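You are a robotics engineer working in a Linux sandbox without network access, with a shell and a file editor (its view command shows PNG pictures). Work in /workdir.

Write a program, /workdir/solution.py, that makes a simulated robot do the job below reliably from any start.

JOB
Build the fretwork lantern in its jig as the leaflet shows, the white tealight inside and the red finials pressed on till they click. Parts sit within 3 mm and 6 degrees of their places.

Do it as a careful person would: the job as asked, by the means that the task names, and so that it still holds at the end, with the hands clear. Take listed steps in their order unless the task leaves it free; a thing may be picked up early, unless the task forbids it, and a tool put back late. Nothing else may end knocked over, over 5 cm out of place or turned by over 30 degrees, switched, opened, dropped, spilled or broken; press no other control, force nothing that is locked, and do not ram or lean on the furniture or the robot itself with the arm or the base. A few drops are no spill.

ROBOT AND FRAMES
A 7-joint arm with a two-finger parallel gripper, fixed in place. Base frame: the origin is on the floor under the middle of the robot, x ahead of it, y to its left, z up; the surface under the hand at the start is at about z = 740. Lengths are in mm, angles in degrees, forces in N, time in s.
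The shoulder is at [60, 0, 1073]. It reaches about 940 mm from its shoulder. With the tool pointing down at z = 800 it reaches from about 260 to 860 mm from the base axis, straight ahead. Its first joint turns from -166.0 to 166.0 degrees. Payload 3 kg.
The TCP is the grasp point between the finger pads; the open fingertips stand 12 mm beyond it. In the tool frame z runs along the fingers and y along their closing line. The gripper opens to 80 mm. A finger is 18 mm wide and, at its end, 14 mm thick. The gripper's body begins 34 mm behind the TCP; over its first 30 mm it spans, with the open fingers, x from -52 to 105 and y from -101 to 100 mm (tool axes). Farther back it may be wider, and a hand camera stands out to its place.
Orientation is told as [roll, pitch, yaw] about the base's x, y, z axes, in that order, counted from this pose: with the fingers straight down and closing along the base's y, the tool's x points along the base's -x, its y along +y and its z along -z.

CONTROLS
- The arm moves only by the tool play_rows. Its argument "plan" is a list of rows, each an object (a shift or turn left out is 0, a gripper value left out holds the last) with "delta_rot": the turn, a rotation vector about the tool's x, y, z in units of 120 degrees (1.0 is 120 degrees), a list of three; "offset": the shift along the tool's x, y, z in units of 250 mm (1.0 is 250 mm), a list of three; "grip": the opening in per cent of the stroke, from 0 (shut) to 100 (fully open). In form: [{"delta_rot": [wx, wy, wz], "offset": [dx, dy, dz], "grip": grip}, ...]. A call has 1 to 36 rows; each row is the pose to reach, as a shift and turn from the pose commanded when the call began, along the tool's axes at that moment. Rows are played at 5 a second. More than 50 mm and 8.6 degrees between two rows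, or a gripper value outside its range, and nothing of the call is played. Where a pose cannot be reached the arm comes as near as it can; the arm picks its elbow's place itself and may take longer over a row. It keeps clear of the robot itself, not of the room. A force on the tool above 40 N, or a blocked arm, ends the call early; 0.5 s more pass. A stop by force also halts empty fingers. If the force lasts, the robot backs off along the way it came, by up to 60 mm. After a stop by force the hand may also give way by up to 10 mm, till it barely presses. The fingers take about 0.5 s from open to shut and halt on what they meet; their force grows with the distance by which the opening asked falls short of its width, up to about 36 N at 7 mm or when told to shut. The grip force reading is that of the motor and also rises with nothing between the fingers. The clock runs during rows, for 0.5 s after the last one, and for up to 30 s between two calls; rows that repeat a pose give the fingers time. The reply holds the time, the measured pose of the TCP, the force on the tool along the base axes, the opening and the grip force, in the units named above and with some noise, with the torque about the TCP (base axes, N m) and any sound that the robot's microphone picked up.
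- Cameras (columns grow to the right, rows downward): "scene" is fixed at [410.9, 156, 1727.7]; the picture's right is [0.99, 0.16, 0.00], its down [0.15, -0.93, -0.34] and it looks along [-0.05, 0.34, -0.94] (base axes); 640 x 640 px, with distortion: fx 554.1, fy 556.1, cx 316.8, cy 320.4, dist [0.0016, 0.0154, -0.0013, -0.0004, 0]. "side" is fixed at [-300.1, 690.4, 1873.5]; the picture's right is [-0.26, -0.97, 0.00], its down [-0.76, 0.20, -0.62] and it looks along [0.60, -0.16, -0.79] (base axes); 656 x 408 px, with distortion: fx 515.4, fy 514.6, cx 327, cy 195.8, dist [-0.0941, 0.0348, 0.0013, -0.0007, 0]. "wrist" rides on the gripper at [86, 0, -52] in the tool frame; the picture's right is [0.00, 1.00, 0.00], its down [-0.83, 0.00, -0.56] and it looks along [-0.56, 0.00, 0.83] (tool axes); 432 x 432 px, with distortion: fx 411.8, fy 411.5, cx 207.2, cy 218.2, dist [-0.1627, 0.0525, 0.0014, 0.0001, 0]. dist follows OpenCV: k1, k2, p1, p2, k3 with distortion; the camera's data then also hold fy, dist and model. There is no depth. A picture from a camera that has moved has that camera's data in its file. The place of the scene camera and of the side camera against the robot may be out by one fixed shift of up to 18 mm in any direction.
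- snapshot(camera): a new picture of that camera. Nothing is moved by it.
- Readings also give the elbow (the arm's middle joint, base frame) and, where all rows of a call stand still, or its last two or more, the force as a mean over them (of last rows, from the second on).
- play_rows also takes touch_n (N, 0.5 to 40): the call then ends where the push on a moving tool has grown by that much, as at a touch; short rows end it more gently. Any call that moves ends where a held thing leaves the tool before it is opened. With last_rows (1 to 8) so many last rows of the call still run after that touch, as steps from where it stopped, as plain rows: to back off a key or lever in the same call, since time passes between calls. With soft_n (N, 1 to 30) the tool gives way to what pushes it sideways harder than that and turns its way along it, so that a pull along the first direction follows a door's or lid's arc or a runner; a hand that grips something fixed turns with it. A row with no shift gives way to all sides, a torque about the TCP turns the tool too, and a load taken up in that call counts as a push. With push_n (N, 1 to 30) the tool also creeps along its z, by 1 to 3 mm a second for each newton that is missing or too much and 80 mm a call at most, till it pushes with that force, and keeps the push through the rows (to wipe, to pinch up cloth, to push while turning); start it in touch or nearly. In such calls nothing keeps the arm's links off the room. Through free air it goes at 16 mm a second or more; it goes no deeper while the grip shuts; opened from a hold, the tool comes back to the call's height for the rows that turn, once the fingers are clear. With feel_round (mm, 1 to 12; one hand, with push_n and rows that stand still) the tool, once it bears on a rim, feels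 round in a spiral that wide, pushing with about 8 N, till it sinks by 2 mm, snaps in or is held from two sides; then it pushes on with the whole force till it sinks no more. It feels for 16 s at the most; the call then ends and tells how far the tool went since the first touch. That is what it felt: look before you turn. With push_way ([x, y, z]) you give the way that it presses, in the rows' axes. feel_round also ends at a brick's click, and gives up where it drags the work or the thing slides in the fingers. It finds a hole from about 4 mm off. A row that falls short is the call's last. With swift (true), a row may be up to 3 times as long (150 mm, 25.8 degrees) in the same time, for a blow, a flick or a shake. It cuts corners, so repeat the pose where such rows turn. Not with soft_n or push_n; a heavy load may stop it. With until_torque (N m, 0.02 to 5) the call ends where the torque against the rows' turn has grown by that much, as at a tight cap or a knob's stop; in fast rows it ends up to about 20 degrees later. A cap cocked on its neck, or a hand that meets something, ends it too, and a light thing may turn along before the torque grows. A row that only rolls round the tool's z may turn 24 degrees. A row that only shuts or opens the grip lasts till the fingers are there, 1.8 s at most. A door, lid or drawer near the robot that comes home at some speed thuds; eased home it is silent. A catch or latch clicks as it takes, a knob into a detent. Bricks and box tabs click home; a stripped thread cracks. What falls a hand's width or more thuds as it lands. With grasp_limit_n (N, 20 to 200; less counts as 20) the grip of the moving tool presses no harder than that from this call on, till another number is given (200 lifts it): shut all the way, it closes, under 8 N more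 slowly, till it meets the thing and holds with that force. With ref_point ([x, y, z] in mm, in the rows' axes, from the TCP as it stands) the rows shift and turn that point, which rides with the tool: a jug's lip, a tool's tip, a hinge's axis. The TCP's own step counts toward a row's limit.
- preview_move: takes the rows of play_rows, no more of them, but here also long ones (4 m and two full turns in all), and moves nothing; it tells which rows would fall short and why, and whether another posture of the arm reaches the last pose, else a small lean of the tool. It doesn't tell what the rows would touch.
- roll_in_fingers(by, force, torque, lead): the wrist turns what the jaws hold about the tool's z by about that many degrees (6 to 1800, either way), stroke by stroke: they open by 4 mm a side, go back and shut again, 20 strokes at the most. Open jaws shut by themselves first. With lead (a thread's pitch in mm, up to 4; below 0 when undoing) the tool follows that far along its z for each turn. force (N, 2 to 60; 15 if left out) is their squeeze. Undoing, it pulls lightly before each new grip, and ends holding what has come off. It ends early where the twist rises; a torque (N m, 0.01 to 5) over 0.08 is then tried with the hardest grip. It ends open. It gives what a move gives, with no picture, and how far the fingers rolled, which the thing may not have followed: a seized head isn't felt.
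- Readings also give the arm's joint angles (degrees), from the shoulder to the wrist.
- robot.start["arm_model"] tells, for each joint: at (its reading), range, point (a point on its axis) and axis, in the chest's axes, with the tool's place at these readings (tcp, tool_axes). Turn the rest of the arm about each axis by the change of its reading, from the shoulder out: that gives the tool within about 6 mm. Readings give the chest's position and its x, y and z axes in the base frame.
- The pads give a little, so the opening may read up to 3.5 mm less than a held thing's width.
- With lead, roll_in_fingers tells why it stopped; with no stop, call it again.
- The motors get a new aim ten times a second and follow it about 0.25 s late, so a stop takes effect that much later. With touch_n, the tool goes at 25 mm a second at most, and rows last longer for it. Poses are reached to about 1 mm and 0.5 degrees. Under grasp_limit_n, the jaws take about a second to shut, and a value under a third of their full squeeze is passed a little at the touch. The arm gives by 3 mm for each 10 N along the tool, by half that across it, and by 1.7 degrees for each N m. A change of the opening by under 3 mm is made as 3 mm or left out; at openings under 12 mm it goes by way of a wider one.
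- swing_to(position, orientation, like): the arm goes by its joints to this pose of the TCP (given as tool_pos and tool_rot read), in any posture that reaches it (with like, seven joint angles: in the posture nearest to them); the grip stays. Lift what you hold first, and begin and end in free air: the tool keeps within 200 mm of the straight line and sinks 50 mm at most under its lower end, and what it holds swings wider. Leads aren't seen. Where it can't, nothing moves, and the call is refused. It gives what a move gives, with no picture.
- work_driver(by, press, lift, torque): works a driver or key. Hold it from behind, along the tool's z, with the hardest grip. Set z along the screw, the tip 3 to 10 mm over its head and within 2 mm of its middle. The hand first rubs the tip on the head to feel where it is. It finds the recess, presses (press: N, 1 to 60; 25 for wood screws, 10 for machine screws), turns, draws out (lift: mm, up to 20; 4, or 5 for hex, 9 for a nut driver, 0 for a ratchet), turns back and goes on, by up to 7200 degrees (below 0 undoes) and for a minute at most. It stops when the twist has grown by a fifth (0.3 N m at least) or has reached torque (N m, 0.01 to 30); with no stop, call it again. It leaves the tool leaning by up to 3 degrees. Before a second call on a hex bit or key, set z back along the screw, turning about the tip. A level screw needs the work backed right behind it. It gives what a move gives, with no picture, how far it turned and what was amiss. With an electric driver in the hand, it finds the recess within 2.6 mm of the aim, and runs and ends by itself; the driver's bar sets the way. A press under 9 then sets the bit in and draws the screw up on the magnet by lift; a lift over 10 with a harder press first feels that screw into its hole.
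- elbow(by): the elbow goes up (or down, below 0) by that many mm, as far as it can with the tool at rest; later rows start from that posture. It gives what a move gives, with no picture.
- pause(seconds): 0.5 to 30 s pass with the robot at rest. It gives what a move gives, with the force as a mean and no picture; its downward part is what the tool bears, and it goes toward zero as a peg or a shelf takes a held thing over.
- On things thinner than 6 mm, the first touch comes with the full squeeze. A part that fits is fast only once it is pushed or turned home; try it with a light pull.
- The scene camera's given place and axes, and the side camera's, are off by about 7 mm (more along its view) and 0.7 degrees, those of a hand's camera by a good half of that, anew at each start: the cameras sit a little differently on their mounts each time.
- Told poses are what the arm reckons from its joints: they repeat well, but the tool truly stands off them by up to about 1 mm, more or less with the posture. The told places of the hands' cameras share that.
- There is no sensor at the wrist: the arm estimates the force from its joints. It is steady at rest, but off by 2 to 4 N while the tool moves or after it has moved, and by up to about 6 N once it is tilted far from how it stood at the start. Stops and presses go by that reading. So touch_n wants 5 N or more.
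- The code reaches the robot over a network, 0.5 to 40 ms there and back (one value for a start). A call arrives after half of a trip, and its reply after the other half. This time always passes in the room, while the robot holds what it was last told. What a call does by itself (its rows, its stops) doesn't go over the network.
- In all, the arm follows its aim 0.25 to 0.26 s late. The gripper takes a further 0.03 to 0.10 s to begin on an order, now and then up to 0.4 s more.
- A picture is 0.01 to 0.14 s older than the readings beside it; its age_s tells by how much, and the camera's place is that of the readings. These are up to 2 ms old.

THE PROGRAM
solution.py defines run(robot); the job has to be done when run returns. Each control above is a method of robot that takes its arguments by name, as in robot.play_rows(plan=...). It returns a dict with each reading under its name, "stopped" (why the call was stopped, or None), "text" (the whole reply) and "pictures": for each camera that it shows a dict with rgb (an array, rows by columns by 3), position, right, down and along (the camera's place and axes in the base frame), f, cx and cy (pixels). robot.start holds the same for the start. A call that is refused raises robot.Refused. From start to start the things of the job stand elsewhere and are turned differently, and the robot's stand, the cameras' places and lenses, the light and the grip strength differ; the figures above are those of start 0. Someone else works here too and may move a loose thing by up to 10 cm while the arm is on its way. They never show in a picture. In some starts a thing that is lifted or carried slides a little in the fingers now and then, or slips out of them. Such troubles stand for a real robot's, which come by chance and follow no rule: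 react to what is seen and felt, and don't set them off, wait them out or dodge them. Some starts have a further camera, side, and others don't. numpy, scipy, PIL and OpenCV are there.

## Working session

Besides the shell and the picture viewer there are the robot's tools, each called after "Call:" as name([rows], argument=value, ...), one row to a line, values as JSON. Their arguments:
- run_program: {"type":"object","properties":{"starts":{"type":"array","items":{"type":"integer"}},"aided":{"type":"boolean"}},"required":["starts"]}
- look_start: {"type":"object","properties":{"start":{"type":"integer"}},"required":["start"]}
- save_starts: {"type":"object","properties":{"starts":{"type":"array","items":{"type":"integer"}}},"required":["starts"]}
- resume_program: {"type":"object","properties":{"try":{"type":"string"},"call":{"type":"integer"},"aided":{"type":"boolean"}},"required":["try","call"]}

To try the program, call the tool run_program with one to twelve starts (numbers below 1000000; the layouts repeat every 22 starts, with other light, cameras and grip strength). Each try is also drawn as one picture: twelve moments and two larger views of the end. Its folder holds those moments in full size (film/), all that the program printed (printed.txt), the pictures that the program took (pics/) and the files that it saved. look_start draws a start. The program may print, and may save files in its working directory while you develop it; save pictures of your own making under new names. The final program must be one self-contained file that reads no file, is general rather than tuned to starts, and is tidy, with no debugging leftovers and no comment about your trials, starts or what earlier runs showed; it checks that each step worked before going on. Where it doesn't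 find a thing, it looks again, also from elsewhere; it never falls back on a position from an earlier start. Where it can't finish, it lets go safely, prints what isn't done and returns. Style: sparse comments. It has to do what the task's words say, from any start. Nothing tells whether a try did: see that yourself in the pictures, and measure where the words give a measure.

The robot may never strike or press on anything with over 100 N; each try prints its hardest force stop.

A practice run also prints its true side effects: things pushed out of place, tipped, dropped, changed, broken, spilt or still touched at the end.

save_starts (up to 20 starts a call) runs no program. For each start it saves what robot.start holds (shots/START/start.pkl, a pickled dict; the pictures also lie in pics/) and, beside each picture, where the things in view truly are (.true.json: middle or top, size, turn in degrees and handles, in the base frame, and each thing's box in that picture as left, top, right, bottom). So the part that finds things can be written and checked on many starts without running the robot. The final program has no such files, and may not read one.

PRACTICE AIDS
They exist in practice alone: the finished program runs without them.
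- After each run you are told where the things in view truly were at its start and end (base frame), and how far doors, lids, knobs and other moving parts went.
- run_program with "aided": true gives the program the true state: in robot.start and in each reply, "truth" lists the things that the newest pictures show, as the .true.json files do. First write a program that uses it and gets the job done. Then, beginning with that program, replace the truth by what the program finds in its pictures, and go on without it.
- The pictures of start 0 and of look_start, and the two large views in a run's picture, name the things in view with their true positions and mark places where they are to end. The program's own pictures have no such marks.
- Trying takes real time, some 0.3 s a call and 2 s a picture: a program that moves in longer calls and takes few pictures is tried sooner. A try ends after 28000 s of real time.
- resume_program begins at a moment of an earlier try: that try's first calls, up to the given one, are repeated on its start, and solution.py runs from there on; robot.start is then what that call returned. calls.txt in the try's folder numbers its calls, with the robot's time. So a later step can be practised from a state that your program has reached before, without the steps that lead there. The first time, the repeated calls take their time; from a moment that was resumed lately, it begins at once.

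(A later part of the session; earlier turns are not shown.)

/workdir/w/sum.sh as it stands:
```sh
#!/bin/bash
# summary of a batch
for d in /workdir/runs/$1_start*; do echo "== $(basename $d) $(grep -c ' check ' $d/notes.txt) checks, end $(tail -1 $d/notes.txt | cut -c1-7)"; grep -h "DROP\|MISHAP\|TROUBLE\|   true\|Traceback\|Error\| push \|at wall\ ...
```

Call:
run_program(starts=[34,35,36,37,38,39,40,41,42,43,44,45], aided=true)

```text
start 34: the program ran to its end; ended at 746 s after 495 calls; force stops 1, the hardest at 40 N; side effects: none; picture: runs/025_start34/film.png
truly, at the start (base frame, mm): white tealight middle [635.0, -343.0, 748.0], turned 43.0 degrees; lantern roof middle [489.0, -129.0, 755.0], turned 29.0 degrees; grooved post middle [581.0, 160.0, 815.0], turned -90.0 degrees; fretwork panel middle [581.0, 280.0, 794.0], turned -90.0 degrees; grooved post middle [637.0, 160.0, 815.0], turned 0.0 degrees; fretwork panel middle [637.0, 280.0, 794.0], turned -90.0 degrees; grooved post middle [693.0, 160.0, 815.0], turned 0.0 degrees; fretwork panel middle [693.0, 280.0, 794.0], turned -90.0 degrees; grooved post middle [749.0, 160.0, 815.0], turned -90.0 degrees; fretwork panel middle [749.0, 280.0, 794.0], turned -90.0 degrees; red finial middle [542.0, 31.0, 750.0], turned -147.0 degrees; red finial middle [753.0, -123.0, 750.0], turned 35.0 degrees; red finial middle [761.0, -239.0, 750.0], turned 140.0 degrees; red finial middle [897.0, -275.0, 750.0], turned -90.0 degrees
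truly, at the end (base frame, mm): white tealight middle [665.0, -11.0, 763.0], turned 87.0 degrees; lantern roof middle [489.0, -129.0, 755.0], turned 29.0 degrees; grooved post middle [617.0, 38.0, 814.0], turned -90.0 degrees; fretwork panel middle [617.0, -10.0, 812.0], turned -90.0 degrees; grooved post middle [713.0, 38.0, 814.0], turned -180.0 degrees; fretwork panel middle [713.0, -10.0, 812.0], turned -90.0 degrees; grooved post middle [617.0, -58.0, 814.0], turned 0.0 degrees; fretwork panel middle [665.0, -58.0, 812.0], turned 179.0 degrees; grooved post middle [713.0, -58.0, 814.0], turned 91.0 degrees; fretwork panel middle [646.0, 121.0, 762.0], turned 118.0 degrees; red finial middle [542.0, 31.0, 750.0], turned -147.0 degrees; red finial middle [753.0, -123.0, 750.0], turned 35.0 degrees; red finial middle [761.0, -239.0, 750.0], turned 140.0 degrees; red finial middle [897.0, -275.0, 750.0], turned -90.0 degrees
TROUBLE set_panels no panel can be taken
clock 745.9 real 688

start 35: the program did not end by itself; ended at 220 s after 175 calls; force stops 0; side effects: none; picture: runs/025_start35/film.png
truly, at the start (base frame, mm): white tealight middle [752.0, -154.0, 748.0], turned 0.0 degrees; lantern roof middle [598.0, -181.0, 755.0], turned 126.0 degrees; grooved post middle [581.0, 210.0, 815.0], turned -90.0 degrees; fretwork panel middle [581.0, 330.0, 794.0], turned -90.0 degrees; grooved post middle [637.0, 210.0, 815.0], turned 0.0 degrees; fretwork panel middle [637.0, 330.0, 794.0], turned -90.0 degrees; grooved post middle [693.0, 210.0, 815.0], turned 0.0 degrees; fretwork panel middle [693.0, 330.0, 794.0], turned -90.0 degrees; grooved post middle [749.0, 210.0, 815.0], turned -90.0 degrees; fretwork panel middle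 [749.0, 330.0, 794.0], turned -90.0 degrees; red finial middle [564.0, -52.0, 750.0], turned 136.0 degrees; red finial middle [724.0, -229.0, 750.0], turned 15.0 degrees; red finial middle [885.0, -172.0, 750.0], turned 146.0 degrees; red finial middle [786.0, -231.0, 750.0], turned -173.0 degrees; lantern base middle [665.0, 40.0, 751.0], turned -90.0 degrees
truly, at the end (base frame, mm): white tealight middle [665.0, 39.0, 763.0], turned 22.0 degrees; lantern roof middle [598.0, -181.0, 755.0], turned 126.0 degrees; grooved post middle [581.0, 210.0, 815.0], turned -90.0 degrees; fretwork panel middle [581.0, 330.0, 794.0], turned -90.0 degrees; grooved post middle [599.0, 146.0, 750.0], turned -80.0 degrees; fretwork panel middle [637.0, 330.0, 794.0], turned -90.0 degrees; grooved post middle [617.0, -9.0, 814.0], turned 0.0 degrees; fretwork panel middle [693.0, 330.0, 794.0], turned -90.0 degrees; grooved post middle [713.0, -8.0, 814.0], turned 90.0 degrees; fretwork panel middle [749.0, 330.0, 794.0], turned -90.0 degrees; red finial middle [564.0, -52.0, 750.0], turned 136.0 degrees; red finial middle [724.0, -229.0, 750.0], turned 15.0 degrees; red finial middle [885.0, -172.0, 750.0], turned 146.0 degrees; red finial middle [786.0, -231.0, 750.0], turned -173.0 degrees; lantern base middle [665.0, 39.0, 751.0], turned -90.0 degrees; leaflet middle [936.0, 84.0, 873.0], turned -94.0 degrees

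start 36: the program ran to its end; ended at 952 s after 729 calls; force stops 0; side effects: none; picture: runs/025_start36/film.png
truly, at the start (base frame, mm): white tealight middle [654.0, -201.0, 748.0], turned 60.0 degrees; lantern roof middle [510.0, -214.0, 755.0], turned 60.0 degrees; grooved post middle [581.0, 160.0, 815.0], turned -90.0 degrees; fretwork panel middle [581.0, 280.0, 794.0], turned -90.0 degrees; grooved post middle [637.0, 160.0, 815.0], turned 0.0 degrees; fretwork panel middle [637.0, 280.0, 794.0], turned -90.0 degrees; grooved post middle [693.0, 160.0, 815.0], turned 0.0 degrees; fretwork panel middle [693.0, 280.0, 794.0], turned -90.0 degrees; grooved post middle [749.0, 160.0, 815.0], turned -90.0 degrees; fretwork panel middle [749.0, 280.0, 794.0], turned -90.0 degrees; red finial middle [811.0, -414.0, 750.0], turned 155.0 degrees; red finial middle [891.0, -135.0, 750.0], turned -96.0 degrees; red finial middle [533.0, 64.0, 750.0], turned -172.0 degrees; red finial middle [820.0, -298.0, 750.0], turned 112.0 degrees; lantern base middle [665.0, -10.0, 751.0], turned -90.0 degrees
truly, at the end (base frame, mm): white tealight middle [665.0, -9.0, 763.0], turned 68.0 degrees; lantern roof middle [665.0, -9.0, 877.0], turned 90.0 degrees; grooved post middle [617.0, 39.0, 815.0], turned -90.0 degrees; fretwork panel middle [666.0, 39.0, 812.0], turned 180.0 degrees; grooved post middle [713.0, 39.0, 814.0], turned -180.0 degrees; fretwork panel middle [617.0, -9.0, 812.0], turned -90.0 degrees; grooved post middle [617.0, -57.0, 814.0], turned 1.0 degrees; fretwork panel middle [713.0, -9.0, 812.0], turned -90.0 degrees; grooved post middle [713.0, -57.0, 814.0], turned 90.0 degrees; fretwork panel middle [666.0,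 -57.0, 812.0], turned 180.0 degrees; red finial middle [713.0, -57.0, 885.0], turned -67.0 degrees; red finial middle [617.0, 39.0, 885.0], turned -2.0 degrees; red finial middle [617.0, -57.0, 885.0], turned -131.0 degrees; red finial middle [713.0, 39.0, 885.0], turned 37.0 degrees
clock 952.2 real 806

start 37: the program did not end by itself; ended at 244 s after 186 calls; force stops 0; side effects: none; picture: runs/025_start37/film.png
truly, at the start (base frame, mm): white tealight middle [682.0, -179.0, 748.0], turned 43.0 degrees; lantern roof middle [483.0, -147.0, 755.0], turned 171.0 degrees; grooved post middle [581.0, 160.0, 815.0], turned -90.0 degrees; fretwork panel middle [581.0, 280.0, 794.0], turned -90.0 degrees; grooved post middle [637.0, 160.0, 815.0], turned 0.0 degrees; fretwork panel middle [637.0, 280.0, 794.0], turned -90.0 degrees; grooved post middle [693.0, 160.0, 815.0], turned 0.0 degrees; fretwork panel middle [693.0, 280.0, 794.0], turned -90.0 degrees; grooved post middle [749.0, 160.0, 815.0], turned -90.0 degrees; fretwork panel middle [749.0, 280.0, 794.0], turned -90.0 degrees; red finial middle [810.0, 221.0, 750.0], turned -119.0 degrees; red finial middle [803.0, -188.0, 750.0], turned 99.0 degrees; red finial middle [649.0, -317.0, 750.0], turned 28.0 degrees; red finial middle [577.0, -251.0, 750.0], turned -111.0 degrees
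truly, at the end (base frame, mm): white tealight middle [665.0, -10.0, 763.0], turned 61.0 degrees; lantern roof middle [483.0, -147.0, 755.0], turned 171.0 degrees; grooved post middle [581.0, 160.0, 815.0], turned -90.0 degrees; fretwork panel middle [581.0, 280.0, 794.0], turned -90.0 degrees; grooved post middle [651.0, 128.0, 770.0], turned 4.0 degrees; fretwork panel middle [637.0, 280.0, 794.0], turned -90.0 degrees; grooved post middle [617.0, -58.0, 814.0], turned 0.0 degrees; fretwork panel middle [693.0, 280.0, 794.0], turned -90.0 degrees; grooved post middle [713.0, -58.0, 814.0], turned 90.0 degrees; fretwork panel middle [749.0, 280.0, 794.0], turned -90.0 degrees; red finial middle [810.0, 221.0, 750.0], turned -119.0 degrees; red finial middle [803.0, -188.0, 750.0], turned 99.0 degrees; red finial middle [649.0, -317.0, 750.0], turned 28.0 degrees; red finial middle [577.0, -251.0, 750.0], turned -111.0 degrees; lantern base middle [665.0, -10.0, 751.0], turned -90.0 degrees; leaflet middle [939.0, -10.0, 873.0], turned -90.0 degrees

start 38: the program ran to its end; ended at 541 s after 409 calls; force stops 0; side effects: none; picture: runs/025_start38/film.png
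truly, at the start (base frame, mm): white tealight middle [536.0, 8.0, 748.0], turned 157.0 degrees; lantern roof middle [573.0, -121.0, 755.0], turned 22.0 degrees; grooved post middle [581.0, 260.0, 815.0], turned -90.0 degrees; fretwork panel middle [581.0, 380.0, 794.0], turned -90.0 degrees; grooved post middle [637.0, 260.0, 815.0], turned 0.0 degrees; fretwork panel middle [637.0, 380.0, 794.0], turned -90.0 degrees; grooved post middle [693.0, 260.0, 815.0], turned 0.0 degrees; fretwork panel middle [693.0, 380.0, 794.0], turned -90.0 degrees; grooved post middle [749.0, 260.0, 815.0], turned -90.0 degrees; fretwork panel middle [749.0, 380.0, 794.0], turned -90.0 degrees; red finial middle [777.0, -240.0, 750.0], turned 73.0 degrees; red finial middle [802.0, 80.0, 750.0], turned 168.0 degrees; red finial middle [692.0, -38.0, 750.0], turned 135.0 degrees; red finial middle [739.0, -37.0, 750.0], turned 123.0 degrees; lantern base middle [665.0, 90.0, 751.0], turned -90.0 degrees
truly, at the end (base frame, mm): white tealight middle [665.0, 90.0, 763.0], turned 158.0 degrees; lantern roof middle [573.0, -121.0, 755.0], turned 22.0 degrees; grooved post middle [617.0, 138.0, 814.0], turned -88.0 degrees; fretwork panel middle [590.0, 158.0, 781.0], turned 118.0 degrees; grooved post middle [713.0, 139.0, 814.0], turned -179.0 degrees; fretwork panel middle [617.0, 90.0, 812.0], turned -90.0 degrees; grooved post middle [617.0, 42.0, 814.0], turned 0.0 degrees; fretwork panel middle [713.0, 91.0, 812.0], turned -90.0 degrees; grooved post middle [713.0, 43.0, 814.0], turned 90.0 degrees; fretwork panel middle [665.0, 42.0, 812.0], turned -180.0 degrees; red finial middle [777.0, -240.0, 750.0], turned 73.0 degrees; red finial middle [455.0, 10.0, 750.0], turned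 -45.0 degrees; red finial middle [692.0, -38.0, 750.0], turned 135.0 degrees; red finial middle [739.0, -37.0, 750.0], turned 123.0 degrees
TROUBLE set_panels no panel can be taken
clock 540.5 real 574

start 39: the program ran to its end; ended at 4816 s after 2450 calls; force stops 4, the hardest at 40 N; side effects: none; picture: runs/025_start39/film.png
truly, at the start (base frame, mm): white tealight middle [631.0, -303.0, 748.0], turned -126.0 degrees; lantern roof middle [473.0, -32.0, 755.0], turned -163.0 degrees; grooved post middle [581.0, 210.0, 815.0], turned -90.0 degrees; fretwork panel middle [581.0, 330.0, 794.0], turned -90.0 degrees; grooved post middle [637.0, 210.0, 815.0], turned 0.0 degrees; fretwork panel middle [637.0, 330.0, 794.0], turned -90.0 degrees; grooved post middle [693.0, 210.0, 815.0], turned 0.0 degrees; fretwork panel middle [693.0, 330.0, 794.0], turned -90.0 degrees; grooved post middle [749.0, 210.0, 815.0], turned -90.0 degrees; fretwork panel middle [749.0, 330.0, 794.0], turned -90.0 degrees; red finial middle [653.0, -123.0, 750.0], turned 36.0 degrees; red finial middle [794.0, -12.0, 750.0], turned 38.0 degrees; red finial middle [789.0, -163.0, 750.0], turned 76.0 degrees; red finial middle [877.0, -279.0, 750.0], turned -34.0 degrees; lantern base middle [665.0, 40.0, 751.0], turned -90.0 degrees; long pine arm middle [675.0, -420.0, 751.0], turned 0.0 degrees
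truly, at the end (base frame, mm): white tealight middle [665.0, 40.0, 763.0], turned -92.0 degrees; lantern roof middle [665.0, 40.0, 877.0], turned 179.0 degrees; grooved post middle [618.0, 89.0, 814.0], turned -91.0 degrees; fretwork panel middle [617.0, 41.0, 812.0], turned -90.0 degrees; grooved post middle [714.0, 88.0, 814.0], turned 180.0 degrees; fretwork panel middle [666.0, 88.0, 812.0], turned 0.0 degrees; grooved post middle [617.0, -7.0, 814.0], turned -1.0 degrees; fretwork panel middle [713.0, 40.0, 812.0], turned -90.0 degrees; grooved post middle [713.0, -8.0, 814.0], turned 90.0 degrees; fretwork panel middle [665.0, -8.0, 812.0], turned 180.0 degrees; red finial middle [713.0, -8.0, 885.0], turned -19.0 degrees; red finial middle [617.0, -7.0, 885.0], turned -55.0 degrees; red finial middle [714.0, 88.0, 885.0], turned -91.0 degrees; red finial middle [618.0, 89.0, 885.0], turned 102.0 degrees
clock 4815.8 real 3225

start 40: the program ran to its end; ended at 1031 s after 708 calls; force stops 0; side effects: ln finial3 is still touched; picture: runs/025_start40/film.png
truly, at the start (base frame, mm): white tealight middle [798.0, -177.0, 748.0], turned 65.0 degrees; lantern roof middle [412.0, -223.0, 755.0], turned -176.0 degrees; grooved post middle [581.0, 110.0, 815.0], turned -90.0 degrees; fretwork panel middle [581.0, 230.0, 794.0], turned -90.0 degrees; grooved post middle [637.0, 110.0, 815.0], turned 0.0 degrees; fretwork panel middle [637.0, 230.0, 794.0], turned -90.0 degrees; grooved post middle [693.0, 110.0, 815.0], turned 0.0 degrees; fretwork panel middle [693.0, 230.0, 794.0], turned -90.0 degrees; grooved post middle [749.0, 110.0, 815.0], turned -90.0 degrees; fretwork panel middle [749.0, 230.0, 794.0], turned -90.0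 degrees; red finial middle [797.0, -455.0, 750.0], turned -17.0 degrees; red finial middle [648.0, -353.0, 750.0], turned -58.0 degrees; red finial middle [636.0, -222.0, 750.0], turned -108.0 degrees; red finial middle [723.0, -424.0, 750.0], turned -146.0 degrees; lantern base middle [665.0, -60.0, 751.0], turned -90.0 degrees
truly, at the end (base frame, mm): white tealight middle [665.0, -61.0, 763.0], turned 60.0 degrees; lantern roof middle [665.0, -60.0, 877.0], turned 180.0 degrees; grooved post middle [617.0, -12.0, 815.0], turned -90.0 degrees; fretwork panel middle [665.0, -12.0, 812.0], turned -180.0 degrees; grooved post middle [713.0, -12.0, 814.0], turned -180.0 degrees; fretwork panel middle [616.0, -60.0, 812.0], turned -90.0 degrees; grooved post middle [617.0, -109.0, 814.0], turned 1.0 degrees; fretwork panel middle [713.0, -60.0, 812.0], turned -90.0 degrees; grooved post middle [713.0, -109.0, 815.0], turned 90.0 degrees; fretwork panel middle [665.0, -108.0, 812.0], turned 180.0 degrees; red finial middle [797.0, -455.0, 750.0], turned -17.0 degrees; red finial middle [713.0, -109.0, 885.0], turned 178.0 degrees; red finial middle [617.0, -109.0, 885.0], turned -73.0 degrees; red finial middle [723.0, -424.0, 790.0], turned -54.0 degrees; long pine arm middle [675.0, -520.0, 751.0], turned 0.0 degrees; short pine arm middle [675.0, -600.0, 751.0], turned 0.0 degrees
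 ~~~~~~~~~~~^^^^^^^^^^^^^^^^^^^^^^^^^^^^^^^^^^^^^^^^^^^^^^^^^
  File "solution.py", line 1730, in travel
    drop_in_transit(self, goal, like, u)
    ~~~~~~~~~~~~~~~^^^^^^^^^^^^^^^^^^^^^
  File "solution.py", line 1720, in drop_in_transit
    arm.read(arm.robot.play_rows(plan=rows)); arm.aim = arm.pose
             ~~~~~~~~~~~~~~~~~~~^^^^^^^^^^^
           ~~~~~~~~~~~~^^
Refused: row 7 steps farther than a row can; nothing moved

clock 1030.4 real 878

start 41: the program ran to its end; ended at 785 s after 566 calls; force stops 0; side effects: ln finial3 is still touched; picture: runs/025_start41/film.png
truly, at the start (base frame, mm): white tealight middle [697.0, 468.0, 748.0], turned -148.0 degrees; lantern roof middle [396.0, 355.0, 755.0], turned 93.0 degrees; grooved post middle [298.0, 595.0, 815.0], turned -45.0 degrees; fretwork panel middle [213.0, 680.0, 794.0], turned -45.0 degrees; grooved post middle [337.0, 634.0, 815.0], turned 45.0 degrees; fretwork panel middle [252.0, 719.0, 794.0], turned -45.0 degrees; grooved post middle [377.0, 674.0, 815.0], turned 45.0 degrees; fretwork panel middle [292.0, 759.0, 794.0], turned -45.0 degrees; grooved post middle [416.0, 713.0, 815.0], turned -45.0 degrees; fretwork panel middle [332.0, 798.0, 794.0], turned -45.0 degrees; red finial middle [605.0, 484.0, 750.0], turned 174.0 degrees; red finial middle [488.0, 699.0, 750.0], turned 10.0 degrees; red finial middle [587.0, 577.0, 750.0], turned 93.0 degrees; red finial middle [586.0, 266.0, 750.0], turned -124.0 degrees; lantern base middle [477.0, 534.0, 751.0], turned -45.0 degrees
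truly, at the end (base frame, mm): white tealight middle [477.0, 534.0, 763.0], turned -136.0 degrees; lantern roof middle [477.0, 534.0, 877.0], turned 135.0 degrees; grooved post middle [409.0, 534.0, 814.0], turned -45.0 degrees; fretwork panel middle [443.0, 568.0, 812.0], turned -135.0 degrees; grooved post middle [477.0, 602.0, 815.0], turned -135.0 degrees; fretwork panel middle [443.0, 500.0, 812.0], turned 135.0 degrees; grooved post middle [477.0, 466.0, 814.0], turned 45.0 degrees; fretwork panel middle [512.0, 568.0, 812.0], turned -45.0 degrees; grooved post middle [545.0, 534.0, 814.0], turned 135.0 degrees; fretwork panel middle [512.0, 500.0, 812.0], turned 45.0 degrees; red finial middle [605.0, 484.0, 750.0], turned 174.0 degrees; red finial middle [132.0, 529.0, 750.0], turned -134.0 degrees; red finial middle [477.0, 466.0, 885.0], turned 28.0 degrees; red finial middle [586.0, 267.0, 790.0], turned -31.0 degrees; long pine arm middle [810.0, 216.0, 751.0], turned 45.0 degrees; lantern base middle [477.0, 534.0, 751.0], turned -45.0 degrees
 ~~~~~~~~~~~^^^^^^^^^^^^^^^^^^^^^^^^^^^^^^^^^^^^^^^^^^^^^^^^^
  File "solution.py", line 1730, in travel
    drop_in_transit(self, goal, like, u)
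    ~~~~~~~~~~~~~~~^^^^^^^^^^^^^^^^^^^^^
  File "solution.py", line 1720, in drop_in_transit
    arm.read(arm.robot.play_rows(plan=rows)); arm.aim = arm.pose
             ~~~~~~~~~~~~~~~~~~~^^^^^^^^^^^
           ~~~~~~~~~~~~^^
Refused: row 7 steps farther than a row can; nothing moved

clock 784.8 real 762

start 42: the program ran to its end; ended at 997 s after 738 calls; force stops 0; side effects: none; picture: runs/025_start42/film.png
truly, at the start (base frame, mm): white tealight middle [858.0, 358.0, 748.0], turned 159.0 degrees; lantern roof middle [601.0, 216.0, 755.0], turned -148.0 degrees; grooved post middle [368.0, 524.0, 815.0], turned -45.0 degrees; fretwork panel middle [284.0, 609.0, 794.0], turned -45.0 degrees; grooved post middle [408.0, 564.0, 815.0], turned 45.0 degrees; fretwork panel middle [323.0, 648.0, 794.0], turned -45.0 degrees; grooved post middle [448.0, 603.0, 815.0], turned 45.0 degrees; fretwork panel middle [363.0, 688.0, 794.0], turned -45.0 degrees; grooved post middle [487.0, 643.0, 815.0], turned -45.0 degrees; fretwork panel middle [402.0, 728.0, 794.0], turned -45.0 degrees; red finial middle [412.0, 343.0, 750.0], turned 51.0 degrees; red finial middle [688.0, 469.0, 750.0], turned 145.0 degrees; red finial middle [673.0, 367.0, 750.0], turned -58.0 degrees; red finial middle [485.0, 353.0, 750.0], turned 32.0 degrees; lantern base middle [548.0, 463.0, 751.0], turned -45.0 degrees
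truly, at the end (base frame, mm): white tealight middle [549.0, 463.0, 763.0], turned -42.0 degrees; lantern roof middle [548.0, 463.0, 877.0], turned -135.0 degrees; grooved post middle [480.0, 464.0, 815.0], turned -46.0 degrees; fretwork panel middle [515.0, 498.0, 812.0], turned -135.0 degrees; grooved post middle [548.0, 531.0, 814.0], turned -135.0 degrees; fretwork panel middle [514.0, 429.0, 812.0], turned -45.0 degrees; grooved post middle [548.0, 396.0, 814.0], turned 45.0 degrees; fretwork panel middle [582.0, 497.0, 812.0], turned -45.0 degrees; grooved post middle [616.0, 463.0, 815.0], turned 135.0 degrees; fretwork panel middle [582.0, 430.0, 812.0], turned -135.0 degrees; red finial middle [480.0, 464.0, 885.0], turned 74.0 degrees; red finial middle [548.0, 396.0, 885.0], turned -74.0 degrees; red finial middle [616.0, 463.0, 885.0], turned -60.0 degrees; red finial middle [548.0, 531.0, 885.0], turned 115.0 degrees
clock 996.6 real 848

start 43: the program did not end by itself; ended at 222 s after 173 calls; force stops 0; side effects: none; picture: runs/025_start43/film.png
truly, at the start (base frame, mm): white tealight middle [284.0, -530.0, 748.0], turned 150.0 degrees; lantern roof middle [332.0, -683.0, 755.0], turned -124.0 degrees; grooved post middle [489.0, -333.0, 815.0], turned -135.0 degrees; fretwork panel middle [573.0, -248.0, 794.0], turned -135.0 degrees; grooved post middle [528.0, -373.0, 815.0], turned -45.0 degrees; fretwork panel middle [613.0, -288.0, 794.0], turned -135.0 degrees; grooved post middle [568.0, -412.0, 815.0], turned -45.0 degrees; fretwork panel middle [653.0, -327.0, 794.0], turned -135.0 degrees; grooved post middle [607.0, -452.0, 815.0], turned -135.0 degrees; fretwork panel middle [692.0, -367.0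, 794.0], turned -135.0 degrees; red finial middle [133.0, -769.0, 750.0], turned 18.0 degrees; red finial middle [222.0, -638.0, 750.0], turned 12.0 degrees; red finial middle [182.0, -524.0, 750.0], turned 138.0 degrees; red finial middle [250.0, -811.0, 750.0], turned 56.0 degrees
truly, at the end (base frame, mm): white tealight middle [427.0, -513.0, 763.0], turned 157.0 degrees; lantern roof middle [332.0, -683.0, 755.0], turned -124.0 degrees; grooved post middle [489.0, -333.0, 815.0], turned -135.0 degrees; fretwork panel middle [573.0, -248.0, 794.0], turned -135.0 degrees; grooved post middle [446.0, -435.0, 771.0], turned -62.0 degrees; fretwork panel middle [613.0, -288.0, 794.0], turned -135.0 degrees; grooved post middle [359.0, -513.0, 814.0], turned -45.0 degrees; fretwork panel middle [653.0, -327.0, 794.0], turned -135.0 degrees; grooved post middle [427.0, -581.0, 814.0], turned 45.0 degrees; fretwork panel middle [692.0, -367.0, 794.0], turned -135.0 degrees; red finial middle [133.0, -769.0, 750.0], turned 18.0 degrees; red finial middle [222.0, -638.0, 750.0], turned 12.0 degrees; red finial middle [182.0, -524.0, 750.0], turned 138.0 degrees; red finial middle [250.0, -811.0, 750.0], turned 56.0 degrees; lantern base middle [427.0, -513.0, 751.0], turned -135.0 degrees; leaflet middle [662.0, -637.0, 873.0], turned -138.0 degrees

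start 44: the program ran to its end; ended at 331 s after 252 calls; force stops 0; side effects: none; picture: runs/025_start44/film.png
truly, at the start (base frame, mm): white tealight middle [694.0, 299.0, 748.0], turned 72.0 degrees; lantern roof middle [386.0, 349.0, 755.0], turned -155.0 degrees; grooved post middle [298.0, 595.0, 815.0], turned -45.0 degrees; fretwork panel middle [213.0, 680.0, 794.0], turned -45.0 degrees; grooved post middle [337.0, 634.0, 815.0], turned 45.0 degrees; fretwork panel middle [252.0, 719.0, 794.0], turned -45.0 degrees; grooved post middle [377.0, 674.0, 815.0], turned 45.0 degrees; fretwork panel middle [292.0, 759.0, 794.0], turned -45.0 degrees; grooved post middle [416.0, 713.0, 815.0], turned -45.0 degrees; fretwork panel middle [332.0, 798.0, 794.0], turned -45.0 degrees; red finial middle [506.0, 663.0, 750.0], turned -91.0 degrees; red finial middle [727.0, 419.0, 750.0], turned -39.0 degrees; red finial middle [694.0, 491.0, 750.0], turned 142.0 degrees; red finial middle [746.0, 456.0, 750.0], turned 116.0 degrees; lantern base middle [477.0, 534.0, 751.0], turned -45.0 degrees
truly, at the end (base frame, mm): white tealight middle [477.0, 534.0, 763.0], turned 85.0 degrees; lantern roof middle [386.0, 349.0, 755.0], turned -155.0 degrees; grooved post middle [477.0, 602.0, 814.0], turned -135.0 degrees; fretwork panel middle [213.0, 680.0, 794.0], turned -45.0 degrees; grooved post middle [477.0, 466.0, 814.0], turned 45.0 degrees; fretwork panel middle [252.0, 719.0, 794.0], turned -45.0 degrees; grooved post middle [545.0, 534.0, 814.0], turned 135.0 degrees; fretwork panel middle [292.0, 759.0, 794.0], turned -45.0 degrees; grooved post middle [470.0, 724.0, 750.0], turned -138.0 degrees; fretwork panel middle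 [332.0, 798.0, 794.0], turned -45.0 degrees; red finial middle [517.0, 290.0, 750.0], turned -97.0 degrees; red finial middle [727.0, 419.0, 750.0], turned -39.0 degrees; red finial middle [694.0, 491.0, 750.0], turned 142.0 degrees; red finial middle [746.0, 456.0, 750.0], turned 116.0 degrees
TROUBLE set_posts no post can be taken
clock 330.6 real 397

start 45: the program ran to its end; ended at 305 s after 231 calls; force stops 0; side effects: none; picture: runs/025_start45/film.png
truly, at the start (base frame, mm): white tealight middle [808.0, -306.0, 748.0], turned 159.0 degrees; lantern roof middle [690.0, -169.0, 755.0], turned -110.0 degrees; grooved post middle [581.0, 210.0, 815.0], turned -90.0 degrees; fretwork panel middle [581.0, 330.0, 794.0], turned -90.0 degrees; grooved post middle [637.0, 210.0, 815.0], turned 0.0 degrees; fretwork panel middle [637.0, 330.0, 794.0], turned -90.0 degrees; grooved post middle [693.0, 210.0, 815.0], turned 0.0 degrees; fretwork panel middle [693.0, 330.0, 794.0], turned -90.0 degrees; grooved post middle [749.0, 210.0, 815.0], turned -90.0 degrees; fretwork panel middle [749.0, 330.0, 794.0], turned -90.0 degrees; red finial middle [524.0, 137.0, 750.0], turned -105.0 degrees; red finial middle [475.0, 81.0, 750.0], turned 159.0 degrees; red finial middle [442.0, -27.0, 750.0], turned 1.0 degrees; red finial middle [527.0, -160.0, 750.0], turned 42.0 degrees
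truly, at the end (base frame, mm): white tealight middle [664.0, 40.0, 763.0], turned 172.0 degrees; lantern roof middle [690.0, -170.0, 755.0], turned -110.0 degrees; grooved post middle [712.0, 88.0, 814.0], turned -180.0 degrees; fretwork panel middle [581.0, 330.0, 794.0], turned -90.0 degrees; grooved post middle [617.0, -8.0, 814.0], turned 0.0 degrees; fretwork panel middle [637.0, 330.0, 794.0], turned -90.0 degrees; grooved post middle [713.0, -8.0, 814.0], turned 90.0 degrees; fretwork panel middle [693.0, 330.0, 794.0], turned -90.0 degrees; grooved post middle [751.0, -51.0, 756.0], turned -90.0 degrees; fretwork panel middle [749.0, 330.0, 794.0], turned -90.0 degrees; red finial middle [524.0, 137.0, 750.0], turned -105.0 degrees; red finial middle [475.0, 81.0, 750.0], turned 159.0 degrees; red finial middle [442.0, -27.0, 750.0], turned 1.0 degrees; red finial middle [527.0, -160.0, 750.0], turned 42.0 degrees
TROUBLE set_posts no post can be taken
clock 304.6 real 392
```

```bash
cd /workdir && w/sum.sh 025 900
```

```text
== 025_start34 8 checks, end  738.6 
DROP post 0.38 at [ 80.41 97.55 159.61]| true grooved post [ 22. 177. 76.] 8 0| true grooved post [ 52. 145. 63.] 30 -131|DROP panel 0.55 at [ 59.47 70.33 278.86]| true fretwork panel [ 36. 162. 24.] 90 120| 460.5 #79 push panel [ 97.48 196.4 35.46] [-24.2 -14.09 0. ] [ 0. -0. 0.]| true fretwork panel [ 18. 154. 24.] 90 117| 543.2 #87 push panel [ 80.87 185. 35.41] [-42.63 -22.06 0. ] [ -0. 0. 117.]| true fretwork panel [-19. 132. 22.] 87 118| 711.4 #113 MISHAP no panel can be taken| 714.2 #114 MISHAP no panel can be taken| 717.1 #115 MISHAP no panel can be taken| 719.9 #116 MISHAP no panel can be taken| 722.9 #117 MISHAP no panel can be taken| 725.9 #118 MISHAP no panel can be taken| 728.6 #119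 MISHAP no panel can be taken| 731.5 #120 MISHAP no panel can be taken| 734.3 #121 MISHAP no panel can be taken| 736.4 #122 MISHAP no panel can be taken| 738.6 #123 MISHAP no panel can be taken|TR

== 025_start35 3 checks, end  190.2 
DROP post 0.52 at [ 16.83 106.47 163.32]| true grooved post [-66. 106. 10.] 90 -80|

== 025_start36 14 checks, end  946.0 
DROP post 0.55 at [-59.73 96.34 163.71]| true grooved post [-65. 116. 69.] 0 -90|DROP panel 0.52 at [-19.21 126.27 275.49]| true fretwork panel [-17. 89. 58.] 65 -90| 712.4 #128 REFUSED [ -6.6 -10.2 -2.1 152.6 34.2 47.1 56.4] [ -25.55 43.18 6.05 85.03 54.4| 714.0 #128 MISHAP stopped in row 3: the held thing left the tool|DROP finial 0.56 at [-162.35 80.24 221.96]|DROP finial 0.59 at [106.47 -51.75 230.5 ]|

== 025_start37 3 checks, end  214.3 
 84.8 #15 MISHAP the tealight is not between the fingers|DROP post 0.81 at [ 45.26 54.14 167.63]| true grooved post [-14. 138. 30.] 79 4|

== 025_start38 8 checks, end  530.5 
DROP post 0.12 at [ 28.25 169.94 155.81]| true grooved post [ 28. 171. 76.] 0 0|DROP panel 0.78 at [ -0.4 47.76 274.57]| true fretwork panel [-75. 68. 42.] 90 118| 498.9 #93 MISHAP no panel can be taken| 502.2 #94 MISHAP no panel can be taken| 505.4 #95 MISHAP no panel can be taken| 508.6 #96 MISHAP no panel can be taken| 511.6 #97 MISHAP no panel can be taken| 514.8 #98 MISHAP no panel can be taken| 518.1 #99 MISHAP no panel can be taken| 521.1 #100 MISHAP no panel can be taken| 524.2 #101 MISHAP no panel can be taken| 527.4 #102 MISHAP no panel can be taken| 530.5 #103 MISHAP no panel can be taken|TROUBLE set_panels no panel can be taken|

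== 025_start39 14 checks, end 4810.0 
DROP post 0.19 at [-83.58 170.18 155.32]| true grooved post [-84. 170. 75.] 0 -90|DROP panel 0.3 at [-21.46 243.87 275.78]| true fretwork panel [ 34. 322. 26.] 90 -51| 454.1 #84 push panel [ 88.53 366.41 39.67] [-52.92 -42.7 0. ] [ -0. 20. 129.]| true fretwork panel [-14. 283. 26.] 90 -51| 560.9 #98 push panel [ 40.95 327.61 37.17] [-145.92 -118.54 0. ] [ -0. -0. 129.]| true fretwork panel [-158. 175. 16.] 80 -53| 650.9 #106 push panel [-119.89 123.53 25.45] [-65.04 86.22 0. ] [-0. -0. 7.]| true fretwork panel [-163. 180. 15.] 81 -52| 721.2 #114 push panel [-124.44 129.12 24.99] [-65.71 85.71 0. ] [ 0. 0. -53.]| true fretwork panel [-180. 202. 2.] 90 -52| 796.4 #122 push panel [-141.18 152.41 13.58] [-41.9 53.56 0. ] [ 0. 0. 38.]| true fretwork panel [-218. 251. 2.] 90 -52| 868.4 #130 push panel [-305.72 251.78 13.2 ] [101.72 -0. 0. ] [ -0. 0. -90.]| 873.1 #130 at wall panel 127.05223052

== 025_start40 12 checks, end 
DROP post 0.57 at [ 20.57 101.13 164.35]| true grooved post [ 15. 114. 70.] 0 -90|DROP panel 0.12 at [-85.6 290.42 227.58]| true fretwork panel [-30. 282. 27.] 90 -99| 537.6 #93 push panel [ 39.61 269.71 37.35] [-165.77 27.31 0. ] [ 0. 0. 171.]| true fretwork panel [-165. 307. 3.] 90 -97| 623.1 #101 push panel [-241.59 305.83 13.2 ] [37.59 0. 0. ] [ -0. 0. -90.]| 625.1 #101 at wall panel 103.77981765074537 -7.153072353875331| true fretwork panel [-161. 312. 3.] 90 -90| 698.8 #109 push panel [-232.16 311.23 13.2 ] [28.16 0. 0. ] [ -0. 0. -90.]| 700.5 #109 at wall panel 98.27541364285042 0.030924837111214742| true fretwork panel [-112. 312. 51.] 180 -90|DROP finial 0.24 at [ -4.37 -252.96 169.67]|Traceback (most recent call last):|

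== 025_start41 11 checks, end 
DROP post 0.15 at [ 28.2 170.3 155.99]| true grooved post [ 29. 170. 75.] 0 0| 347.2 #65 REFUSED [ 64.9 63.9 -0.1 30.6 23.3 75.3 105.5] [ 47.42 55.9 0.14 37.67 0.95 108|DROP panel 0.16 at [-27.98 288.25 250.48]| true fretwork panel [-28. 261. 66.] 55 -90| 498.4 #89 REFUSED [ 70.4 37.6 2. 81.9 -1.7 60.5 -62.3] [56.24 45.22 8.48 79.11 61.03 55.6| 558.5 #100 MISHAP the panel slipped in the fingers| true fretwork panel [-83. 290. 54.] 0 -90|DROP finial 0.89 at [-47.44 -54.12 204.42]|Traceback (most recent call last):|

== 025_start42 14 checks, end  989.4 
 83.0 #17 REFUSED [ 25.5 64.6 -2.2 62.3 -5.1 15.2 -170.4] [ 30.12 61.45 0.44 60.5 7.35 54.|DROP post 0.41 at [ 5.92 125.92 161.8 ]| true grooved post [-21. 47. 33.] 90 -22|DROP panel 0.64 at [-30.37 62.12 275.14]| true fretwork panel [-22. 120. 58.] 69 -90|DROP finial 0.25 at [ 10.68 -137.55 143.56]|DROP finial 0.25 at [-107.54 -214.76 89.33]|

== 025_start43 3 checks, end  195.9 
DROP post 0.39 at [ 2.3 131.38 161.03]| true grooved post [-42. 68. 31.] 68 -17|

== 025_start44 4 checks, end  322.4 
DROP post 0.34 at [ 88.91 108.71 161.38]| true grooved post [129. 143. 10.] 90 177| 282.6 #53 MISHAP no post can be taken| 287.3 #54 MISHAP no post can be taken| 291.6 #55 MISHAP no post can be taken| 295.8 #56 MISHAP no post can be taken| 300.4 #57 MISHAP no post can be taken| 304.4 #58 MISHAP no post can be taken| 307.9 #59 MISHAP no post can be taken| 311.5 #60 MISHAP no post can be taken| 315.1 #61 MISHAP no post can be taken| 318.6 #62 MISHAP no post can be taken| 322.4 #63 MISHAP no post can be taken|TROUBLE set_posts no post can be taken|

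== 025_start45 4 checks, end  295.8 
DROP post 0.8 at [ 54.93 -29.79 168.01]| true grooved post [ 87. -92. 17.] 97 -90| 259.6 #51 MISHAP no post can be taken| 263.6 #52 MISHAP no post can be taken| 267.6 #53 MISHAP no post can be taken| 271.3 #54 MISHAP no post can be taken| 275.4 #55 MISHAP no post can be taken| 279.5 #56 MISHAP no post can be taken| 283.2 #57 MISHAP no post can be taken| 286.2 #58 MISHAP no post can be taken| 289.4 #59 MISHAP no post can be taken| 292.6 #60 MISHAP no post can be taken| 295.8 #61 MISHAP no post can be taken|TROUBLE set_posts no post can be taken|
```

```bash
cd /workdir; ls runs/025_start35; for s in 35 37 43; do tail -3 runs/025_start$s/notes.txt | cut -c1-200; tail -3 runs/025_start$s/printed.txt | cut -c1-200; tail -2 runs/025_start$s/calls.txt; done; free -m; cat /sys/fs/cgroup/memory.max 2>/dev/null
```

```text
calls.txt
film
film.png
notes.txt
pics
printed.txt
solution.py
   true grooved post [-66. 106.  10.] 90 -80
 190.2 #41 tracked  [155.12 154.51 154.21] [0.81 0.79 0.93 0.93 0.78 0.65 0.8  0.8  0.92] z 1079.6 F [0.9 1.4 0.5] 
 190.2 #41 looked for  post 0.9309309309309309 [-63.08 106.28  10.15] [-0.98 -0.18  0.  ] z 1079.6 F [0.9 1.4 0.5] 
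174 219.5 s play_rows
175 219.6 s snapshot
   true grooved post [-14. 138.  30.] 79 4
 214.3 #44 tracked  [138.36 138.26 138.08] [0.73 0.74 0.63 0.72 0.71 0.72 0.72 0.72 0.72] z 1079.8 F [2.1 1.5 0.1] 
 214.3 #44 looked for  post 0.735202492211838 [-14.72 134.94  31.52] [-0.07  0.98  0.19] z 1079.8 F [2.1 1.5 0.1] 
185 243.7 s play_rows
186 243.7 s snapshot
   true grooved post [-42.  68.  31.] 68 -17
 195.9 #41 tracked  [115.92 115.87 113.63] [0.87 0.64 0.86 0.87 0.63 0.9  0.85 0.88 0.62] z 1079.6 F [-1.8 -2.8 -0.8] 
 195.9 #41 looked for  post 0.9027355623100304 [-40.73  70.5   30.26] [-0.32 -0.87  0.37] z 1079.6 F [-1.8 -2.8 -0.8] 
172 221.6 s play_rows
173 221.6 s snapshot
               total        used        free      shared  buff/cache   available
Mem:            3984         368        3454          13         397        3615
Swap:              0           0           0
```

```bash
cd /workdir && grep -h -B6 -A3 "above 40\|>> stopped.*40" runs/025_start34/notes.txt | cut -c1-220 | head -30; echo ======; grep -v "tracked\|looked for\| look \|let go\|FOUND" runs/025_start39/notes.txt | sed -n '/DROP panel/,$p' | sed 's/; the commanded pose.*{}//; s/  */ /g' | cut -c1-130 | sed -n '11,60p'
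```

```text
   FOUND err [-1.58  1.88  2.95] tilt 30 30.1
 175.1 #34 shut in finial [ 232.23 -264.18    9.98] z 993.5 F [-0.5  1.4  0.2] 
 202.3 #35 spot post 0.99 moved [ 0.05 -0.61 -0.1 ] 0.2 site [ 72.52 126.28  16.99] ('true', array([-1.71,  2.54,  2.99]))
 211.2 #35 grip post 19.5 F 42.2 [-0.9  2.4  1.5] err [-0.01  0.03 -0.08 -0.33  0.01 -0.33] rot [ -0. -45. 140.] q [   1.   65.    4.   55.   26.   94. -143.]
 211.2 #36 look post w 19.5 [ 5.5 -0.8  2.6] 30
 212.3 #37 look post w 19.5 [ 6.3 -0.4  2.5] 30
 222.7    >> stopped in row 7: the force on the tool passed its limit at 40 N (the readings are from af {} None z 754.0 F [-0.6 -0.5  0.4] w 19.5
 228.5 #38 spot post 0.99 moved [ 0.82 -0.15  0.33] 0.4 site [-244.18  149.85   10.33] ('true', array([-0.74,  2.76,  0.12]))
 240.1 #38 grip post 19.2 F 43.0 [0.3 0.  1. ] err [-0.3  -0.3   0.59  0.06  0.16 -0.07] rot [ 0. 23. 90.] q [ 41.  26.  -4. 138. -30.  34. -26.]
 240.1 #39 look post w 19.2 [35.8  1.1 21.5] 90
======
 true fretwork panel [-158. 175. 16.] 80 -53
 650.9 #106 push panel [-119.89 123.53 25.45] [-65.04 86.22 0. ] [-0. -0. 7.] z 765.4 F [ 1.1 0.1 -1.1] 
 true fretwork panel [-163. 180. 15.] 81 -52
 721.2 #114 push panel [-124.44 129.12 24.99] [-65.71 85.71 0. ] [ 0. 0. -53.] z 765.9 F [ 1.6 1.5 -1.2] 
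 true fretwork panel [-180. 202. 2.] 90 -52
 796.4 #122 push panel [-141.18 152.41 13.58] [-41.9 53.56 0. ] [ 0. 0. 38.] z 753.4 F [0.6 0.5 0.2] 
 true fretwork panel [-218. 251. 2.] 90 -52
 868.4 #130 push panel [-305.72 251.78 13.2 ] [101.72 -0. 0. ] [ -0. 0. -90.] z 753.1 F [2. 0.4 0.1] 
 873.1 #130 at wall panel 127.05223052564457 37.7917852745874 z 753.2 F [-1.4 0.5 -1.1] STOP
 true fretwork panel [-176. 250. 2.] 90 -53
 940.2 #138 push panel [-263.56 250.35 13.2 ] [59.56 -0. 0. ] [ -0. 0. -90.] z 752.6 F [ 2.3 -0.1 -1.5] 
 942.1 #138 at wall panel 127.08398059308638 37.223007329866846 z 752.8 F [-0.3 0.2 0.3] STOP
 true fretwork panel [-176. 250. 2.] 90 -53
1017.6 #146 push panel [-263.56 250.35 13.2 ] [59.56 -0. 0. ] [ -0. -0. -90.] z 753.1 F [ 1.7 -1. -1.6] 
1019.5 #146 at wall panel 127.18538995354749 37.223007329866846 z 753.2 F [-1.1 -0.8 1.2] STOP
 true fretwork panel [-176. 249. 2.] 90 -53
1091.5 #154 push panel [-263.56 250.35 13.2 ] [59.56 -0. 0. ] [ 0. -0. -90.] z 752.5 F [ 3.3 0. -0.9] 
1093.5 #154 at wall panel 127.18319541136566 37.223007329866846 z 753.1 F [ 0. -1.4 -0.1] STOP
 true fretwork panel [-177. 248. 2.] 90 -53
1169.0 #162 push panel [-263.56 250.35 13.2 ] [59.56 -0. 0. ] [ 0. -0. -90.] z 753.2 F [ 0.9 0.4 -0.2] 
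1171.0 #162 at wall panel 126.88553947227888 37.223007329866846 z 753.5 F [-0.2 0.4 -0.4] STOP
 true fretwork panel [-176. 248. 2.] 90 -53
1247.4 #170 push panel [-263.56 250.35 13.2 ] [59.56 -0. 0. ] [ 0. 0. -90.] z 753.0 F [ 1.7 -0.8 -2. ] 
1249.3 #170 at wall panel 127.28516387037871 37.223007329866846 z 752.7 F [-0.5 -0.9 -1. ] STOP
 true fretwork panel [-177. 248. 2.] 90 -53
1328.0 #178 push panel [-263.56 250.35 13.2 ] [59.56 -0. 0. ] [ -0. 0. -90.] z 753.5 F [ 2.1 1.1 -2.1] 
1329.8 #178 at wall panel 127.18461091313429 37.223007329866846 z 753.5 F [-1.6 -0.5 -1.2] STOP
 true fretwork panel [-177. 247. 2.] 90 -53
1410.8 #186 push panel [-263.88 247.29 13.2 ] [59.88 -0. 0. ] [ 0. -0. -90.] z 752.9 F [ 1.1 -0.9 -1.5] 
1412.8 #186 at wall panel 127.17916722128479 37.29017455564792 z 753.2 F [-0.9 -1.1 -1. ] STOP
 true fretwork panel [-176. 246. 2.] 90 -53
1485.8 #194 push panel [-263.88 247.29 13.2 ] [59.88 -0. 0. ] [ -0. 0. -90.] z 753.3 F [ 2. -0.9 -2. ] 
1487.7 #194 at wall panel 127.28015344163487 37.29017455564792 z 753.5 F [-0.6 -0.4 -1.8] STOP
 true fretwork panel [-176. 246. 2.] 90 -53
1559.0 #202 push panel [-263.88 247.29 13.2 ] [59.88 -0. 0. ] [ -0. 0. -90.] z 753.3 F [ 2.6 0.7 -1.7] 
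1560.9 #202 at wall panel 127.2823949799182 37.29017455564792 z 753.6 F [ 0.3 0.3 -2.1] STOP
 true fretwork panel [-177. 245. 2.] 90 -53
1631.0 #210 push panel [-263.88 247.29 13.2 ] [59.88 -0. 0. ] [ -0. -0. -90.] z 753.0 F [ 2.2 0.7 -1.2] 
1632.7 #210 at wall panel 127.28028518072858 37.29017455564792 z 753.3 F [ 0.6 1.5 -0.3] STOP
 true fretwork panel [-176. 244. 2.] 90 -53
1711.5 #218 push panel [-263.88 247.29 13.2 ] [59.88 -0. 0. ] [ 0. -0. -90.] z 752.9 F [ 4.2 -0.1 -1.1] 
1713.4 #218 at wall panel 126.98088298481161 37.29017455564792 z 753.0 F [-0.3 -0.2 -1.1] STOP
 true fretwork panel [-177. 244. 2.] 90 -53
1790.5 #226 push panel [-263.88 247.29 13.2 ] [59.88 -0. 0. ] [ 0. -0. -90.] z 752.8 F [ 3.5 -0.5 -1.2] 
1792.4 #226 at wall panel 127.08032149245378 37.29017455564792 z 753.0 F [ 1.3 -0.4 -1.1] STOP
 true fretwork panel [-176. 243. 2.] 90 -52
1868.3 #234 push panel [-263.73 243.63 13.2 ] [59.73 -0. 0. ] [ -0. 0. -90.] z 753.2 F [ 4.2 -1. -0.9] 
1870.2 #234 at wall panel 127.08162476517361 37.504590759761115 z 753.2 F [ 1.1 0.2 -0.6] STOP
 true fretwork panel [-177. 242. 2.] 90 -52
1947.3 #242 push panel [-263.73 243.63 13.2 ] [59.73 -0. 0. ] [ 0. -0. -90.] z 753.4 F [ 3.2 0.9 -1.2] 
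```

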